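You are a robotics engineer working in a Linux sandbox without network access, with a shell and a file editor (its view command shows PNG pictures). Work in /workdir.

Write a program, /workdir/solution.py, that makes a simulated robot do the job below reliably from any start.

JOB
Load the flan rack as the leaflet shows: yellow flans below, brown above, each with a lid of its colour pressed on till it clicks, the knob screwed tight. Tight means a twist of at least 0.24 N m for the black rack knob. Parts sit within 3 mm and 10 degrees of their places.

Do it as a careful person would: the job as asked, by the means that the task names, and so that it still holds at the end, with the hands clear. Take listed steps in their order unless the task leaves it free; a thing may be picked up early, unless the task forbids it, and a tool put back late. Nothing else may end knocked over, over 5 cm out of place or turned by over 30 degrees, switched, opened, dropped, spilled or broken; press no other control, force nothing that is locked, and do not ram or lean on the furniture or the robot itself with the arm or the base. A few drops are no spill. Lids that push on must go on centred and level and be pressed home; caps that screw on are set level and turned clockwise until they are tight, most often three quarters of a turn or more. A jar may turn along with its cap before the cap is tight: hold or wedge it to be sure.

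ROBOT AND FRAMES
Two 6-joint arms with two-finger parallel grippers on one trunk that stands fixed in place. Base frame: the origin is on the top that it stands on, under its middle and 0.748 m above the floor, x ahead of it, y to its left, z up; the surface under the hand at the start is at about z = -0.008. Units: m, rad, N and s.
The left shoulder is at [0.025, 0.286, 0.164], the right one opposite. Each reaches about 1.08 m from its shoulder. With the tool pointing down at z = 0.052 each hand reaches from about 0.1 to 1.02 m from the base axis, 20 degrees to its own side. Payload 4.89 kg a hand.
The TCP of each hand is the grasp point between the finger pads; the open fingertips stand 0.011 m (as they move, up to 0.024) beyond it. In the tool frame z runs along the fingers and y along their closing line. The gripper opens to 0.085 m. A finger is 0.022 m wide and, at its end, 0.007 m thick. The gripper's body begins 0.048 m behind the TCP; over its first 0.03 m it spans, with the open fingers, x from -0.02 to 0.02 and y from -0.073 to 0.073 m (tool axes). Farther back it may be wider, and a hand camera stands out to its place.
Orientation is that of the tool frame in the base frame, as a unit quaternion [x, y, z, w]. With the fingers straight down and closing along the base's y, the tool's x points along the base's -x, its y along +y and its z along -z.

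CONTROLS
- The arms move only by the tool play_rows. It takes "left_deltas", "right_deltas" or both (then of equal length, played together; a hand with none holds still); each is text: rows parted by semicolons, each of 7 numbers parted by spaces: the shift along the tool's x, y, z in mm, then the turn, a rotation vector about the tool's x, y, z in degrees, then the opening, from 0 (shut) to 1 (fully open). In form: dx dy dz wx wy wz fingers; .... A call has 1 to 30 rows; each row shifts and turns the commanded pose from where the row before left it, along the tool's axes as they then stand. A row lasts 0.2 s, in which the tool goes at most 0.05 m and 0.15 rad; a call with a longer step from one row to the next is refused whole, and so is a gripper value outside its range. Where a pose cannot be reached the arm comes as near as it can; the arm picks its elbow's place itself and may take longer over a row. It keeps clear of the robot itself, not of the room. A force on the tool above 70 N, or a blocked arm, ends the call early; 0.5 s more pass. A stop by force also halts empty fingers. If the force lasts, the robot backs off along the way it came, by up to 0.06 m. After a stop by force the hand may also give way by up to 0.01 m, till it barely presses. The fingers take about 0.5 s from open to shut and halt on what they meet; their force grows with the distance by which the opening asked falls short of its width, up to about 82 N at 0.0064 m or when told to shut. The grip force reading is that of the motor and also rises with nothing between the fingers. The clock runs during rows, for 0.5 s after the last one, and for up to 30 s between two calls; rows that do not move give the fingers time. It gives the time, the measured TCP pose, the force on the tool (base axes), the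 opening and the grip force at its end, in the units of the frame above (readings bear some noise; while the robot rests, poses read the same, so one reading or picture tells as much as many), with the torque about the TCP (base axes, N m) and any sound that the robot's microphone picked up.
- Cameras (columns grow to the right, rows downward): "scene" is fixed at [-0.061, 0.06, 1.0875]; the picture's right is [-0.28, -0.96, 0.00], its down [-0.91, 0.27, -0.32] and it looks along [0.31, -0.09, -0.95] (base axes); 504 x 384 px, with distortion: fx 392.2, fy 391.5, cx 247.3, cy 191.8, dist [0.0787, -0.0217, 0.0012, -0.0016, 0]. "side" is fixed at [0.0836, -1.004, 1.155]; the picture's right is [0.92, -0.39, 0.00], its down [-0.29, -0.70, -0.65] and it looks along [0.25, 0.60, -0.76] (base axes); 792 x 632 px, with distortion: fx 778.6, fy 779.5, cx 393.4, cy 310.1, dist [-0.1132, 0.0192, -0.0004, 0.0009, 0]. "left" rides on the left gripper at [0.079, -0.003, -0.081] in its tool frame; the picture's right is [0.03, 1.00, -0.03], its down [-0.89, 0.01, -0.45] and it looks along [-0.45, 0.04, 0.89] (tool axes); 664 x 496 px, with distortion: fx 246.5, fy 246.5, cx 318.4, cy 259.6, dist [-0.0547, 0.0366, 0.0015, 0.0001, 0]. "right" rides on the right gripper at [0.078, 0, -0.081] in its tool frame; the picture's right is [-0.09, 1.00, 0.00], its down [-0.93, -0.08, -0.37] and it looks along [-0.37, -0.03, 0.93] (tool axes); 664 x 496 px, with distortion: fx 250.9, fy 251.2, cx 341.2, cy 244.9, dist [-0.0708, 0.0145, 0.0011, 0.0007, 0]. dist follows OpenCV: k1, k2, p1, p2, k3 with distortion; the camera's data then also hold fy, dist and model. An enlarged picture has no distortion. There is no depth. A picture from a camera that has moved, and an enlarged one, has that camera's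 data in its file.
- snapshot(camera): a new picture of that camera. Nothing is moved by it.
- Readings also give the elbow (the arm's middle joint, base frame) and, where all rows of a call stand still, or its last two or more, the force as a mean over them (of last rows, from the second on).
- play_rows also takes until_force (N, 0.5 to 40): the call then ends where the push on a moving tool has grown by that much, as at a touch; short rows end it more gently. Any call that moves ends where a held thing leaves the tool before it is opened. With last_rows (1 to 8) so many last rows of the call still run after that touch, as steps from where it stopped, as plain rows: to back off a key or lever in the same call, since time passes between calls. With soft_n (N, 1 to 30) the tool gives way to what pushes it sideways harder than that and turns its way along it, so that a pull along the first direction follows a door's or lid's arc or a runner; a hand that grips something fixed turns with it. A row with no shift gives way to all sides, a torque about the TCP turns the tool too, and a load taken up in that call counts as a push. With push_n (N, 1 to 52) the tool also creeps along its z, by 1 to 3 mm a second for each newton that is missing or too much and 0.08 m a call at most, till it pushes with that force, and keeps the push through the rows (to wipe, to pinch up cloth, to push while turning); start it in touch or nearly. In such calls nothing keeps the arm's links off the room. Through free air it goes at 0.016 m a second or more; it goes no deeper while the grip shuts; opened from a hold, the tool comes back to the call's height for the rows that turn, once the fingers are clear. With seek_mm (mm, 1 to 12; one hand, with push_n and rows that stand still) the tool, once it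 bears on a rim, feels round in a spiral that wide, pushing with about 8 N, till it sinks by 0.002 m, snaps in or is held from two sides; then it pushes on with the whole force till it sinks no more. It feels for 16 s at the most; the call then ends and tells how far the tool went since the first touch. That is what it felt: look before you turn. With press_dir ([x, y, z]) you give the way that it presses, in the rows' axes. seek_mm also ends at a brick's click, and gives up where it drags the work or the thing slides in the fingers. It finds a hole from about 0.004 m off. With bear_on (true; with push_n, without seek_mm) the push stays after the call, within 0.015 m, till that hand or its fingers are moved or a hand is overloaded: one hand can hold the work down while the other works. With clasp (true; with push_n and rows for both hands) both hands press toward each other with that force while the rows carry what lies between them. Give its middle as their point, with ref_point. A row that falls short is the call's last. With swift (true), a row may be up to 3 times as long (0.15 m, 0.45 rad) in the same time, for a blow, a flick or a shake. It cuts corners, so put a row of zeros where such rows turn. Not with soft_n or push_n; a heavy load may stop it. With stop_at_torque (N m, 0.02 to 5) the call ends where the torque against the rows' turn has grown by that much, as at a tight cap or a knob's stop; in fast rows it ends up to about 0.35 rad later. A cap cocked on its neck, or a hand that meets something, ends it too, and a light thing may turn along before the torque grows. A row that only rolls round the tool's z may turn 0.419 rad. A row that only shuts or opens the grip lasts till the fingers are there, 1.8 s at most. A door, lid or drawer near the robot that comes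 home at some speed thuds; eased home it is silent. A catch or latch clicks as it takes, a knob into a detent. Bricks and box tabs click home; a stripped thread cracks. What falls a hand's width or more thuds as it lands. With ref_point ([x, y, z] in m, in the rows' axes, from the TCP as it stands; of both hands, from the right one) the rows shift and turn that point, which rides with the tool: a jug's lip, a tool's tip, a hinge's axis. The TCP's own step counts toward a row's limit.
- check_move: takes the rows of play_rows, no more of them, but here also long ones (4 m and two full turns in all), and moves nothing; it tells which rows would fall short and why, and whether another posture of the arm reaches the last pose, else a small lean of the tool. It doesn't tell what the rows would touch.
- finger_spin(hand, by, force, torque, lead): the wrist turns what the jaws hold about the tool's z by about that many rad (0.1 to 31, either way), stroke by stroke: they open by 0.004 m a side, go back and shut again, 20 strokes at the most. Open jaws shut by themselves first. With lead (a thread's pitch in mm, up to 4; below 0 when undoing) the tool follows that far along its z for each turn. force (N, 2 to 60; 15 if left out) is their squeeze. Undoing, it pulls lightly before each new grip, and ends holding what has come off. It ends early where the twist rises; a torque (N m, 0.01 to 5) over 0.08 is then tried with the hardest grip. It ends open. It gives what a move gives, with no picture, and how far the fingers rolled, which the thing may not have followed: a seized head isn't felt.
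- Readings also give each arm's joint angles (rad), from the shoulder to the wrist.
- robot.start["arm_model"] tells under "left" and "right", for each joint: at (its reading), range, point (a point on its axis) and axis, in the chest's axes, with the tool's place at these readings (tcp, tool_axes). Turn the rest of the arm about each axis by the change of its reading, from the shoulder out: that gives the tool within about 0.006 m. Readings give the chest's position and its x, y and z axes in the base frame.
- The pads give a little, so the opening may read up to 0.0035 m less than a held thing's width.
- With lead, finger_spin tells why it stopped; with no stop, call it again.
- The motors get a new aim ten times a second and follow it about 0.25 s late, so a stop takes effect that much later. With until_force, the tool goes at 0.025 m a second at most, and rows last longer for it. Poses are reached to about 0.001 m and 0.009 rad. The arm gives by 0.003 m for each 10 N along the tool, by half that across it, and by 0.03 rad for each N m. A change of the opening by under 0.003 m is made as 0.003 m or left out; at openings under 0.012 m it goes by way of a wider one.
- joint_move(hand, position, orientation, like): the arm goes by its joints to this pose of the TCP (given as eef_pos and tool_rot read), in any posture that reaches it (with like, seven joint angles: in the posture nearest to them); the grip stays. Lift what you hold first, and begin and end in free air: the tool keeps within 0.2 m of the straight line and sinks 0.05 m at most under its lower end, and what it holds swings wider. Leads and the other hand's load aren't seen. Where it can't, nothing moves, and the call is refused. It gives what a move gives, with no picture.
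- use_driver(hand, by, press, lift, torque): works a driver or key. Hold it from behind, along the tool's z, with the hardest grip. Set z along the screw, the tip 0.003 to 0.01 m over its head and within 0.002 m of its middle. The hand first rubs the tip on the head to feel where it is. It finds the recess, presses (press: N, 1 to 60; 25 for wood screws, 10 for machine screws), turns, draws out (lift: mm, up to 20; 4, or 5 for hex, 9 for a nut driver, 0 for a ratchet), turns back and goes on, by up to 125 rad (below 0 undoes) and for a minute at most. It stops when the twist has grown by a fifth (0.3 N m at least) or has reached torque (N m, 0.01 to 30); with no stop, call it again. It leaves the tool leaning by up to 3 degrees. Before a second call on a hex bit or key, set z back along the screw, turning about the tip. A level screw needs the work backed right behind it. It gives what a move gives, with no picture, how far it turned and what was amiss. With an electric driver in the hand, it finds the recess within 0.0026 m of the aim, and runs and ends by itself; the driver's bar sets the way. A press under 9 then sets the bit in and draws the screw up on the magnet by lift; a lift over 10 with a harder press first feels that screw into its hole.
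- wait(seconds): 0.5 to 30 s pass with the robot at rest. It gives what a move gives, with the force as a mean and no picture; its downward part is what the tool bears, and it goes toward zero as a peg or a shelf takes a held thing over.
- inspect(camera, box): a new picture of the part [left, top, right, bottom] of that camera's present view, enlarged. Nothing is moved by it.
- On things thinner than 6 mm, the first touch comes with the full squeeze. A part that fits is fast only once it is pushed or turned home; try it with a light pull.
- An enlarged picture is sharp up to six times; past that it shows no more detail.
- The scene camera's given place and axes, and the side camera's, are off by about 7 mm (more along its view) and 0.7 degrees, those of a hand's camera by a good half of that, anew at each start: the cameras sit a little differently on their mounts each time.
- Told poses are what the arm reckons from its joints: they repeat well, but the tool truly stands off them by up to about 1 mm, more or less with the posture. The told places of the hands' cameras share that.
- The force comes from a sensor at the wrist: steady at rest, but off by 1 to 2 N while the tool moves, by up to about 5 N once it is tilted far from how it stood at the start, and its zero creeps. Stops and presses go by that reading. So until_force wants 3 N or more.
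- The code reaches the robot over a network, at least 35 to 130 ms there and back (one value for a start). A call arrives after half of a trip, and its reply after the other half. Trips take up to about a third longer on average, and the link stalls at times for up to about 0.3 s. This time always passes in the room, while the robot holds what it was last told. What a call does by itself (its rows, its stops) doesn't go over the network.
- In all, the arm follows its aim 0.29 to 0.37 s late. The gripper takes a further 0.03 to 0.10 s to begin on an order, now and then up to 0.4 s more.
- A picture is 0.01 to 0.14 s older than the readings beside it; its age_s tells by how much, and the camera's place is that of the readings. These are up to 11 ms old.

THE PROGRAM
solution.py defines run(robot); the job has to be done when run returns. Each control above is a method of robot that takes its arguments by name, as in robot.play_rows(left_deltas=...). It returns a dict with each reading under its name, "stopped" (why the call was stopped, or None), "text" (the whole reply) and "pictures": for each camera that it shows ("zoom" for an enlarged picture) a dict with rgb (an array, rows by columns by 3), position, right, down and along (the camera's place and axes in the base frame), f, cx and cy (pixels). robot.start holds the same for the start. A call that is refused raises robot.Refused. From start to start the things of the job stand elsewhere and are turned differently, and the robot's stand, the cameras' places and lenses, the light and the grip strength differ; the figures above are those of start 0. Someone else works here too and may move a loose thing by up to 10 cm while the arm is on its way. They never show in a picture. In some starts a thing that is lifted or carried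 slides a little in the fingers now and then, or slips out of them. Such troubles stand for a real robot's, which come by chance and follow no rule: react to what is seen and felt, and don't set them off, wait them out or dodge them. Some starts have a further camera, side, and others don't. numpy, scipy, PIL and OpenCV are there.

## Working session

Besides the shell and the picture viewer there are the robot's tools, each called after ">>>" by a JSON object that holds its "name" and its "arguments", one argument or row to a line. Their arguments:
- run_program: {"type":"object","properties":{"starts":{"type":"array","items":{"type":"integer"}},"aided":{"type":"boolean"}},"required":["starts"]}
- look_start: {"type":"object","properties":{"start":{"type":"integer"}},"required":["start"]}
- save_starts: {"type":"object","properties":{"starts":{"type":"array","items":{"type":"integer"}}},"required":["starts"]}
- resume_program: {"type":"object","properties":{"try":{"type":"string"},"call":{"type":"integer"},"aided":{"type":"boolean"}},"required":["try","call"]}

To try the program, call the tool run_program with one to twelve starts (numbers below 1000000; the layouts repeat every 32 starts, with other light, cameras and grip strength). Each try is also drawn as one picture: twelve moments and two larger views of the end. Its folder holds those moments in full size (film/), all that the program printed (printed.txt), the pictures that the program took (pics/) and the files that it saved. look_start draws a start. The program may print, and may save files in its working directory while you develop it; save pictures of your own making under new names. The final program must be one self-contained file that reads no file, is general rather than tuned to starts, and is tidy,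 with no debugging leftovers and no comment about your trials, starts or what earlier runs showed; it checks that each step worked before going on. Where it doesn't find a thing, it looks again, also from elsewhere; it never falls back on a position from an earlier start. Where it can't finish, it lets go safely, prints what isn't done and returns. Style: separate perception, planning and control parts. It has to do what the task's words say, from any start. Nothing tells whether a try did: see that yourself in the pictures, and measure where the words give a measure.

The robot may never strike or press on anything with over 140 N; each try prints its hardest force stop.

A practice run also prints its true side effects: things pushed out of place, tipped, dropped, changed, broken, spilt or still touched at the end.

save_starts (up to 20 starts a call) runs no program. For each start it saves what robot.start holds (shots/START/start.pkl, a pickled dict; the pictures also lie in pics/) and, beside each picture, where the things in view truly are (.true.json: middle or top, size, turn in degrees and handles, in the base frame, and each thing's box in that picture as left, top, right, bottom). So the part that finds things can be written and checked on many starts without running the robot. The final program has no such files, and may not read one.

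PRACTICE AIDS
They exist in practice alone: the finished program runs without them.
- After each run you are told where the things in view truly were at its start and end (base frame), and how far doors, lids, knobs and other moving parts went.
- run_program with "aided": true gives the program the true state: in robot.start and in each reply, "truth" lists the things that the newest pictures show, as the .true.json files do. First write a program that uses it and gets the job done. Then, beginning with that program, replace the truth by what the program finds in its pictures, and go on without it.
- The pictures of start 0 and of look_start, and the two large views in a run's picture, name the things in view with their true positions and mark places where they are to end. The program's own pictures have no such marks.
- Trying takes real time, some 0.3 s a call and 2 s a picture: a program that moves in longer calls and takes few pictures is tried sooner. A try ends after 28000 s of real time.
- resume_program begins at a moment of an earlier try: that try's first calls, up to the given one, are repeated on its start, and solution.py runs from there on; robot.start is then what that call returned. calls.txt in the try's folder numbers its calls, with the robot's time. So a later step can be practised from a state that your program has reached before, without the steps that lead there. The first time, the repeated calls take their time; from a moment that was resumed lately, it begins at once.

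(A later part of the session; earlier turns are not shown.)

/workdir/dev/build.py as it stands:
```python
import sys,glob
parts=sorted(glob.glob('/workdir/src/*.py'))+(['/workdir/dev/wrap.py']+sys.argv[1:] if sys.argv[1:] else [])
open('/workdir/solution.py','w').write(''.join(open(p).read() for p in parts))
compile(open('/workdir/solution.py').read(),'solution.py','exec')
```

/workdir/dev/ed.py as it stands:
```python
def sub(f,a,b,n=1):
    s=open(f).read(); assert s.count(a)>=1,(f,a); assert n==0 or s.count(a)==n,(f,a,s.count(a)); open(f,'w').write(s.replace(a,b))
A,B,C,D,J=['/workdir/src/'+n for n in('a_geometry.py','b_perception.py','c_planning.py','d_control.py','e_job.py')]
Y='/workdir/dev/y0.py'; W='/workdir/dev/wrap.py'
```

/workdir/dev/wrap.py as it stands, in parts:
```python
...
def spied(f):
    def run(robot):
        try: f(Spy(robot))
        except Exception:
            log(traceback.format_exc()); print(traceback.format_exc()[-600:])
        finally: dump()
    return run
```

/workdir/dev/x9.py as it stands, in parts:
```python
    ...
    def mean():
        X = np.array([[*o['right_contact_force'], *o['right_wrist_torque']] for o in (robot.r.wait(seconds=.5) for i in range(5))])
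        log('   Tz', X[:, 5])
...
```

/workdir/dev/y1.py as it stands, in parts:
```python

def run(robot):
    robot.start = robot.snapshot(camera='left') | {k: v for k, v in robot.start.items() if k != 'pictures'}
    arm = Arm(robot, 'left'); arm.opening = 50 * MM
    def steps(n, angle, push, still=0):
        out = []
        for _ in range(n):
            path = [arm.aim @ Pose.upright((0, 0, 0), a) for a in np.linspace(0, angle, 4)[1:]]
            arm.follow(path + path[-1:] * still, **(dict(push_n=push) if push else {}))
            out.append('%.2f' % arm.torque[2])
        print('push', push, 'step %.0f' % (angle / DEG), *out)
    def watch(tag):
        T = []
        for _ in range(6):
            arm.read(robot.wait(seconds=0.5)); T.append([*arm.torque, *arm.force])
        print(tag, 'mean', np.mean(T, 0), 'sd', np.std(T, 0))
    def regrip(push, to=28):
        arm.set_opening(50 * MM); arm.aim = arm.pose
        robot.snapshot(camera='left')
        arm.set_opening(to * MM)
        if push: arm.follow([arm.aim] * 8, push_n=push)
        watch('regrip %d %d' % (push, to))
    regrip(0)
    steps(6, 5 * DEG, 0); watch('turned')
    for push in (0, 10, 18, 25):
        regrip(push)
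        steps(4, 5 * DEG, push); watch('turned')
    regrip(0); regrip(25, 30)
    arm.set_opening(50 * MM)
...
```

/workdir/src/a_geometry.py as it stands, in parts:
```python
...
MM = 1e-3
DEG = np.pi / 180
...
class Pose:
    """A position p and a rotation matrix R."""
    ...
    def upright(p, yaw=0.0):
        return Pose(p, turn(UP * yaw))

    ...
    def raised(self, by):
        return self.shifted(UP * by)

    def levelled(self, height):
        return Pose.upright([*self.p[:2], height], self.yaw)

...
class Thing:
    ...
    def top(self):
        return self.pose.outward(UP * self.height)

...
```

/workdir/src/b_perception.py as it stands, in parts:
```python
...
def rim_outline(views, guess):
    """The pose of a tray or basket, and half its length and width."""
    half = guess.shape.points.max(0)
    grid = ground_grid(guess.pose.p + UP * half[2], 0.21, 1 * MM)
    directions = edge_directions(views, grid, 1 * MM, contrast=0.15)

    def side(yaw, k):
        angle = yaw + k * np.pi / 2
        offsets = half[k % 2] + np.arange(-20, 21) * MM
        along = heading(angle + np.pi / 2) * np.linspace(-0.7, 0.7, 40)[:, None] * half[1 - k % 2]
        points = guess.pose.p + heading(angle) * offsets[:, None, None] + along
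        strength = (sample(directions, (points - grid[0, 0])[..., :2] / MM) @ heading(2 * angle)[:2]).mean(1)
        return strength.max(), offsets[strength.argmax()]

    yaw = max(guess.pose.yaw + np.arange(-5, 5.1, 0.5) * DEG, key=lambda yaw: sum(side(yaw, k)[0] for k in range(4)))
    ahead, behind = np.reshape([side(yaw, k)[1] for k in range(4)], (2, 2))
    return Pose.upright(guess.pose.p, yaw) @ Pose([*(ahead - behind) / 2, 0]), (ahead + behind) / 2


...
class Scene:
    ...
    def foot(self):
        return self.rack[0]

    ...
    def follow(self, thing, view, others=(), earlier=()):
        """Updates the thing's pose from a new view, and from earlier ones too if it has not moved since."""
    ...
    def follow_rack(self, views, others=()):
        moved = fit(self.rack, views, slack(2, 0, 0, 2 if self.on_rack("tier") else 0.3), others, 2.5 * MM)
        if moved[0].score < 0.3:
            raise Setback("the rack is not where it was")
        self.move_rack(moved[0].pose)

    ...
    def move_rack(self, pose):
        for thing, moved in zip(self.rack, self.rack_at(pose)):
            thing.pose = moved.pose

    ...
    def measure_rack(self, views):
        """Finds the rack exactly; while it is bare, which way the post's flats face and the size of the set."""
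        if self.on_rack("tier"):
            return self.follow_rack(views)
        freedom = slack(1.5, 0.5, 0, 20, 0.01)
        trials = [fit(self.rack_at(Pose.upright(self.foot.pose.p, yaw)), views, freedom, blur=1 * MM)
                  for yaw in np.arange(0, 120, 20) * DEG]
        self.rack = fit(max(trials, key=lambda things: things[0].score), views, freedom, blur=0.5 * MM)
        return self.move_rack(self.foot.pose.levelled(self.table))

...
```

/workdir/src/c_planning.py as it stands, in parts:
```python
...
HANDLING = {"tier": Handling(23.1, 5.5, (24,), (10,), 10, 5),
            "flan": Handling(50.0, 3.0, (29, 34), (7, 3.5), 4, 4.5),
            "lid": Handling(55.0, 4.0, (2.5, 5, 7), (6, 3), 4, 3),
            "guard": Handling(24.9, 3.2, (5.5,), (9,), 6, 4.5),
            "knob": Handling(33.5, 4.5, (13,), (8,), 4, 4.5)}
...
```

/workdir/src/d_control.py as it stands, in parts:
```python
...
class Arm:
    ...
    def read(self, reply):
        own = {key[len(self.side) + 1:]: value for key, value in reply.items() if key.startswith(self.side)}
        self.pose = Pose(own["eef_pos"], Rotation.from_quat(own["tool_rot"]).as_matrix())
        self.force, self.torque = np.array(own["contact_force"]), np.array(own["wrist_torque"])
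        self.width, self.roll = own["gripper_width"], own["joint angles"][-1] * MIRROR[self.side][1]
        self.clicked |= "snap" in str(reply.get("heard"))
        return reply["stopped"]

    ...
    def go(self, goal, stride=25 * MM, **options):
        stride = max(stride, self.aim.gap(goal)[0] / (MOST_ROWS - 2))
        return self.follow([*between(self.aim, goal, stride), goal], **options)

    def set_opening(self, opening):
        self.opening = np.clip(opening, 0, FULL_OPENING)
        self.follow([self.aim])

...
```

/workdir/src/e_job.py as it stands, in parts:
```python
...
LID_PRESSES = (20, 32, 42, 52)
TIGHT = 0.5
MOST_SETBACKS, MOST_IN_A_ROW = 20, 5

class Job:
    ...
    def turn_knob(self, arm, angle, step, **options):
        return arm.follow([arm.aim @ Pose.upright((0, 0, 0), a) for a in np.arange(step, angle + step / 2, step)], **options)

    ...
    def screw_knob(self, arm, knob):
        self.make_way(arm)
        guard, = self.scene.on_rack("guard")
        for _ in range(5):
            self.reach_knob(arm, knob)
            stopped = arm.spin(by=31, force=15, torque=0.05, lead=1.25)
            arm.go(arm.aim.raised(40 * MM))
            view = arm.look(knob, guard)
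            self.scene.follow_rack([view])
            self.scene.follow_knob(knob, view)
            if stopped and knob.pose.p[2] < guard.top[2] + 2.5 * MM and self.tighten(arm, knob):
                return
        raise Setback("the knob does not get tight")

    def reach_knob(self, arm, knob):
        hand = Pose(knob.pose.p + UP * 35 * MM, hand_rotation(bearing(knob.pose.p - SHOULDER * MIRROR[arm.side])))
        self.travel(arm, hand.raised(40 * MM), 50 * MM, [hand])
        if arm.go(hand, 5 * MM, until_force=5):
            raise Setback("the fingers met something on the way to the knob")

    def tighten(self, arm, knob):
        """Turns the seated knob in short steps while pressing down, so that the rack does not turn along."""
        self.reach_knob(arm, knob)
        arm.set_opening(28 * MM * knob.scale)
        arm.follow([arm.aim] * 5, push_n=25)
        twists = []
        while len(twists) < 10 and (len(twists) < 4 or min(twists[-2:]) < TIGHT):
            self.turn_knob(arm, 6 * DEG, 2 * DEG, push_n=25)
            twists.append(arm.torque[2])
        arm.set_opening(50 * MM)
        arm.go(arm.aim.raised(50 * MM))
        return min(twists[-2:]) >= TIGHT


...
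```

>>> {"name": "resume_program", "arguments": {
  "try": "023_start7",
  "call": 501
}}

```text
start 7: the program ran to its end; ended at 1185 s after 121 calls; force stops 0; side effects: none; picture: runs/026_start7/film.png
truly, at the start (base frame, m): rack foot middle [0.303, -0.022, 0.068], turned -71.0 degrees; three-cup tier middle [0.525, 0.348, 0.02], turned -54.0 degrees; three-cup tier middle [0.626, -0.274, 0.02], turned 142.0 degrees; egg flan middle [0.322, 0.348, 0.02], turned 87.0 degrees; egg flan middle [0.221, 0.3, 0.02], turned 55.0 degrees; egg flan middle [0.221, 0.117, 0.02], turned -27.0 degrees; coffee flan middle [0.218, 0.201, 0.02], turned 73.0 degrees; coffee flan middle [0.291, 0.247, 0.02], turned 20.0 degrees; coffee flan middle [0.333, 0.161, 0.02], turned 84.0 degrees; spoked lid guard middle [0.457, 0.037, 0.002], turned -76.0 degrees; yellow flan lid middle [0.428, -0.172, 0.005], turned -133.0 degrees; yellow flan lid middle [0.439, -0.384, 0.005], turned 147.0 degrees; yellow flan lid middle [0.397, -0.251, 0.005], turned 175.0 degrees; brown flan lid middle [0.339, -0.394, 0.005], turned 134.0 degrees; brown flan lid middle [0.236, -0.247, -0.001], turned 20.0 degrees; brown flan lid middle [0.333, -0.204, 0.005], turned -141.0 degrees
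truly, at the end (base frame, m): rack foot middle [0.307, -0.022, 0.068], turned -143.0 degrees; three-cup tier middle [0.315, -0.031, 0.032], turned -139.0 degrees; three-cup tier middle [0.296, -0.024, 0.087], turned 100.0 degrees; egg flan middle [0.264, -0.031, 0.03], turned -66.0 degrees; egg flan middle [0.338, -0.056, 0.03], turned -18.0 degrees; egg flan middle [0.322, 0.02, 0.03], turned 20.0 degrees; coffee flan middle [0.323, 0.02, 0.084], turned 4.0 degrees; coffee flan middle [0.336, -0.056, 0.084], turned -52.0 degrees; coffee flan middle [0.264, -0.03, 0.084], turned 71.0 degrees; spoked lid guard middle [0.307, -0.021, 0.123], turned -139.0 degrees; yellow flan lid middle [0.338, -0.056, 0.049], turned -96.0 degrees; yellow flan lid middle [0.322, 0.02, 0.049], turned 135.0 degrees; yellow flan lid middle [0.264, -0.031, 0.049], turned 71.0 degrees; brown flan lid middle [0.264, -0.03, 0.103], turned 40.0 degrees; brown flan lid middle [0.336, -0.056, 0.103], turned -53.0 degrees; brown flan lid middle [0.323, 0.02, 0.103], turned 137.0 degrees
regrip 0 28 mean [ 0.15 -0.1   0.03 -1.3  -4.67  2.12] sd [0.01 0.01 0.01 0.08 0.15 0.11]
push 0 step 5 0.13 0.17 0.17 0.13 0.08 -0.08
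turned mean [ 0.01  0.08  0.03 -0.13 -1.55  1.88] sd [0.25 0.24 0.08 2.14 1.97 1.14]
regrip 0 28 mean [ 0.19  0.02  0.02  1.   -2.08  1.58] sd [0.28 0.33 0.07 0.91 1.66 0.72]
push 0 step 5 -0.03 0.18 0.08 0.00
turned mean [ 0.14 -0.08  0.01 -0.02 -1.43  2.  ] sd [0.3  0.46 0.12 0.71 1.3  0.75]
regrip 10 28 mean [ 0.23 -0.12 -0.08 -1.65  0.3  12.05] sd [0.4  0.25 0.08 2.57 1.62 2.41]
push 10 step 5 0.37 0.03 -0.06 -0.03
turned mean [ 0.11 -0.1   0.07 -0.12 -3.45  8.95] sd [0.21 0.49 0.12 2.43 1.13 2.5 ]
regrip 18 28 mean [ 0.09 -0.2   0.01 -0.43 -0.6  13.67] sd [0.26 0.35 0.18 2.79 2.13 2.5 ]
push 18 step 5 0.24 0.46 0.43 0.52
turned mean [ 0.    0.03  0.12 -1.17 -1.55 17.3 ] sd [0.26 0.42 0.17 1.3  1.1  1.48]
regrip 25 28 mean [ 0.28  0.09 -0.05 -3.35  2.88 26.2 ] sd [0.57 0.23 0.13 1.93 2.27 2.65]
push 25 step 5 0.54 0.50 0.45 0.49
turned mean [ 0.02 -0.28 -0.    0.68 -0.75 23.05] sd [0.46 0.55 0.24 2.3  2.63 2.56]
regrip 0 28 mean [ 0.13 -0.22 -0.01 -0.58 -0.38  2.13] sd [0.2  0.25 0.1  1.34 1.63 1.09]
regrip 25 30 mean [ 0.11 -0.19  0.03 -5.08  4.42 23.22] sd [0.03 0.03 0.01 0.13 0.16 0.07]
```

```bash
cd /workdir && python - <<'E'
s=open('dev/y1.py').read()
s=s[:s.index("    regrip(0)\n")]+'''    for to in (30, 31, 32, 30, 31):
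        regrip(25, to)
        steps(7, 5 * DEG, 25); watch('turned')
        regrip(25, to)
        steps(9, -35 / 9 * DEG, 25)
        arm.set_opening(50 * MM); arm.aim = arm.pose
        arm.go(arm.aim @ Pose.upright((0, 0, 0), 7 * DEG))
    arm.set_opening(50 * MM)
run = spied(run)
'''
s=s.replace("        robot.snapshot(camera='left')\n","").replace("range(6)","range(4)").replace("np.mean(T, 0), 'sd', np.std(T, 0)","np.mean(T, 0)[[2, 5]], 'sd', np.std(T, 0)[:3], 'z %.1f' % (arm.pose.p[2] / MM)")
open('dev/y1.py','w').write(s)
E
python dev/build.py dev/y1.py
```

```text
(no output)
```

>>> {"name": "resume_program", "arguments": {
  "try": "023_start7",
  "call": 501
}}

```text
start 7: the program ran to its end; ended at 1282 s after 182 calls; force stops 0; side effects: fr guard is still touched; picture: runs/027_start7/film.png
truly, at the start (base frame, m): rack foot middle [0.303, -0.022, 0.068], turned -71.0 degrees; three-cup tier middle [0.525, 0.348, 0.02], turned -54.0 degrees; three-cup tier middle [0.626, -0.274, 0.02], turned 142.0 degrees; egg flan middle [0.322, 0.348, 0.02], turned 87.0 degrees; egg flan middle [0.221, 0.3, 0.02], turned 55.0 degrees; egg flan middle [0.221, 0.117, 0.02], turned -27.0 degrees; coffee flan middle [0.218, 0.201, 0.02], turned 73.0 degrees; coffee flan middle [0.291, 0.247, 0.02], turned 20.0 degrees; coffee flan middle [0.333, 0.161, 0.02], turned 84.0 degrees; spoked lid guard middle [0.457, 0.037, 0.002], turned -76.0 degrees; yellow flan lid middle [0.428, -0.172, 0.005], turned -133.0 degrees; yellow flan lid middle [0.439, -0.384, 0.005], turned 147.0 degrees; yellow flan lid middle [0.397, -0.251, 0.005], turned 175.0 degrees; brown flan lid middle [0.339, -0.394, 0.005], turned 134.0 degrees; brown flan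 lid middle [0.236, -0.247, -0.001], turned 20.0 degrees; brown flan lid middle [0.333, -0.204, 0.005], turned -141.0 degrees
truly, at the end (base frame, m): rack foot middle [0.31, -0.023, 0.068], turned -84.0 degrees; three-cup tier middle [0.321, -0.021, 0.032], turned -80.0 degrees; three-cup tier middle [0.306, -0.033, 0.087], turned 158.0 degrees; egg flan middle [0.295, -0.065, 0.03], turned -7.0 degrees; egg flan middle [0.354, -0.015, 0.03], turned 41.0 degrees; egg flan middle [0.282, 0.012, 0.03], turned 79.0 degrees; coffee flan middle [0.283, 0.012, 0.084], turned 63.0 degrees; coffee flan middle [0.355, -0.016, 0.084], turned 6.0 degrees; coffee flan middle [0.294, -0.064, 0.084], turned 130.0 degrees; spoked lid guard middle [0.31, -0.024, 0.123], turned -70.0 degrees; yellow flan lid middle [0.354, -0.015, 0.049], turned -38.0 degrees; yellow flan lid middle [0.282, 0.012, 0.049], turned -167.0 degrees; yellow flan lid middle [0.295, -0.065, 0.049], turned 129.0 degrees; brown flan lid middle [0.294, -0.064, 0.103], turned 99.0 degrees; brown flan lid middle [0.355, -0.016, 0.103], turned 6.0 degrees; brown flan lid middle [0.283, 0.012, 0.103], turned -164.0 degrees
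regrip 25 30 mean [ 0.03 23.62] sd [0.03 0.02 0.01] z 166.7
push 25 step 5 0.13 0.17 0.21 0.31 0.39 0.51 0.55
turned mean [ 0.35 25.62] sd [0.09 0.18 0.08] z 166.6
regrip 25 30 mean [ 0.11 25.25] sd [0.09 0.24 0.08] z 166.6
push 25 step -4 -0.50 -0.23 -0.19 -0.22 -0.17 -0.13 -0.10 -0.06 -0.06
regrip 25 31 mean [ 0.04 25.62] sd [0.02 0.01 0.01] z 156.7
push 25 step 5 0.13 0.17 0.20 0.31 0.40 0.45 0.56
turned mean [ 0.38 23.28] sd [0.03 0.08 0.09] z 156.3
regrip 25 31 mean [ 0.17 26.72] sd [0.01 0.04 0.01] z 156.5
push 25 step -4 -0.37 -0.40 -0.35 -0.34 -0.22 -0.20 -0.16 -0.10 -0.07
regrip 25 32 mean [ 0.06 26.15] sd [0.01 0.01 0.01] z 145.0
push 25 step 5 0.16 0.20 0.31 0.45 0.49 0.60 0.64
turned mean [ 0.37 25.38] sd [0.01 0.01 0.07] z 144.5
regrip 25 32 mean [ 0.03 24.43] sd [0.04 0.08 0.01] z 140.2
push 25 step -4 -0.27 -0.28 -0.23 -0.23 -0.27 -0.32 -0.29 -0.39 -0.37
regrip 25 30 mean [ 0.07 24.93] sd [0.01 0.04 0.01] z 140.1
push 25 step 5 0.30 0.30 0.31 0.34 0.36 0.46 0.49
turned mean [ 0.33 25.05] sd [0.09 0.02 0.05] z 139.8
regrip 25 30 mean [ 0.08 26.7 ] sd [0.01 0.01 0.01] z 140.0
push 25 step -4 -0.21 -0.20 -0.19 -0.15 -0.15 -0.13 -0.13 -0.19 -0.25
regrip 25 31 mean [ 0.04 23.38] sd [0.07 0.1  0.02] z 139.9
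push 25 step 5 0.25 0.24 0.25 0.33 0.38 0.43 0.46
turned mean [ 0.31 25.17] sd [0.1  0.03 0.09] z 139.6
regrip 25 31 mean [ 0.07 26.  ] sd [0.02 0.01 0.01] z 139.8
push 25 step -4 -0.20 -0.17 -0.16 -0.13 -0.12 -0.09 -0.11 -0.16 -0.15
```

```bash
cd /workdir/dev && grep -n "flat.score + 0" ../src/b_perception.py && python - <<'E'
from ed import *
s=open(J).read()
a=s.index("    def tighten(self, arm, knob):"); b=s.index("def run(robot):")
s=s[:a]+'''    def tighten(self, arm, knob, press, squeeze):
        """Turns the seated knob in short steps, pressing the rack onto the table; tells whether it is tight.

        The turning ends early where the twist stops rising, because then the rack or the pads slip.
        """
        self.reach_knob(arm, knob)
        arm.set_opening((HANDLING["knob"].width * knob.scale - squeeze) * MM)
        arm.follow([arm.aim] * 5, push_n=press)
        twists = [0.0] * 3
        for _ in range(14):
            self.turn_knob(arm, 5 * DEG, 5 * DEG / 3, push_n=press)
            twists.append(arm.torque[2])
            if min(twists[-2:]) > AMPLE_TWIST or max(twists[:-3]) > max(*twists[-3:], TIGHT_TWIST):
                break
        arm.set_opening(50 * MM)
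        arm.go(arm.aim.raised(50 * MM))
        return sorted(twists)[-2] > TIGHT_TWIST + THREAD_DRAG


'''+s[b:]
open(J,'w').write(s)
sub(J,"TIGHT = 0.5\n","KNOB_HOLDS = ((25, 3.7), (38, 5.0))     # press in N, squeeze in mm\nTIGHT_TWIST, THREAD_DRAG, AMPLE_TWIST = 0.24, 0.13, 0.45\n")
sub(J,"""            if stopped and knob.pose.p[2] < guard.top[2] + 2.5 * MM and self.tighten(arm, knob):
""","""            seated = stopped and knob.pose.p[2] < guard.top[2] + 2.5 * MM
            if seated and any(self.tighten(arm, knob, *hold) for hold in KNOB_HOLDS):
""")
sub(B,"        return self.move_rack(self.foot.pose.levelled(self.table))","        self.move_rack(self.foot.pose.levelled(self.table))")
sub(B,"            return self.follow_rack(views)\n","            self.follow_rack(views)\n            return\n")
E
cat > tw.sh <<'E'
#!/bin/bash
for d in /workdir/runs/$1_*; do echo -n "${d##*start}: snaps $(grep -c 'heard: snap' $d/dev.txt) other[$(grep -o 'heard: .*' $d/dev.txt | grep -v 'heard: snap$' | cut -c8-20 | tr '\n' ' ')] over $(grep 'knob over' $d/dev.txt | tail -1 | awk '{print $4}') minrack $(grep '^    rack' $d/dev.txt | awk '{print $NF}' | sort | head -1) T "; grep -E "push_n=(25|38)" $d/dev.txt | sed -E 's/.*T \[ *([-0-9.]+) +([-0-9.]+) +([-0-9.]+) *\].*/\3/' | tr '\n' ' '; echo; done
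E
chmod +x tw.sh; cd .. && python dev/build.py dev/y0.py
```

```text
267:    if leaning.pose.lean > 3.5 * DEG and leaning.score > flat.score + 0.1:
529:        thing = free if free.score > flat.score + 0.08 and free.pose.p[2] > self.table - 2 * MM else flat
```

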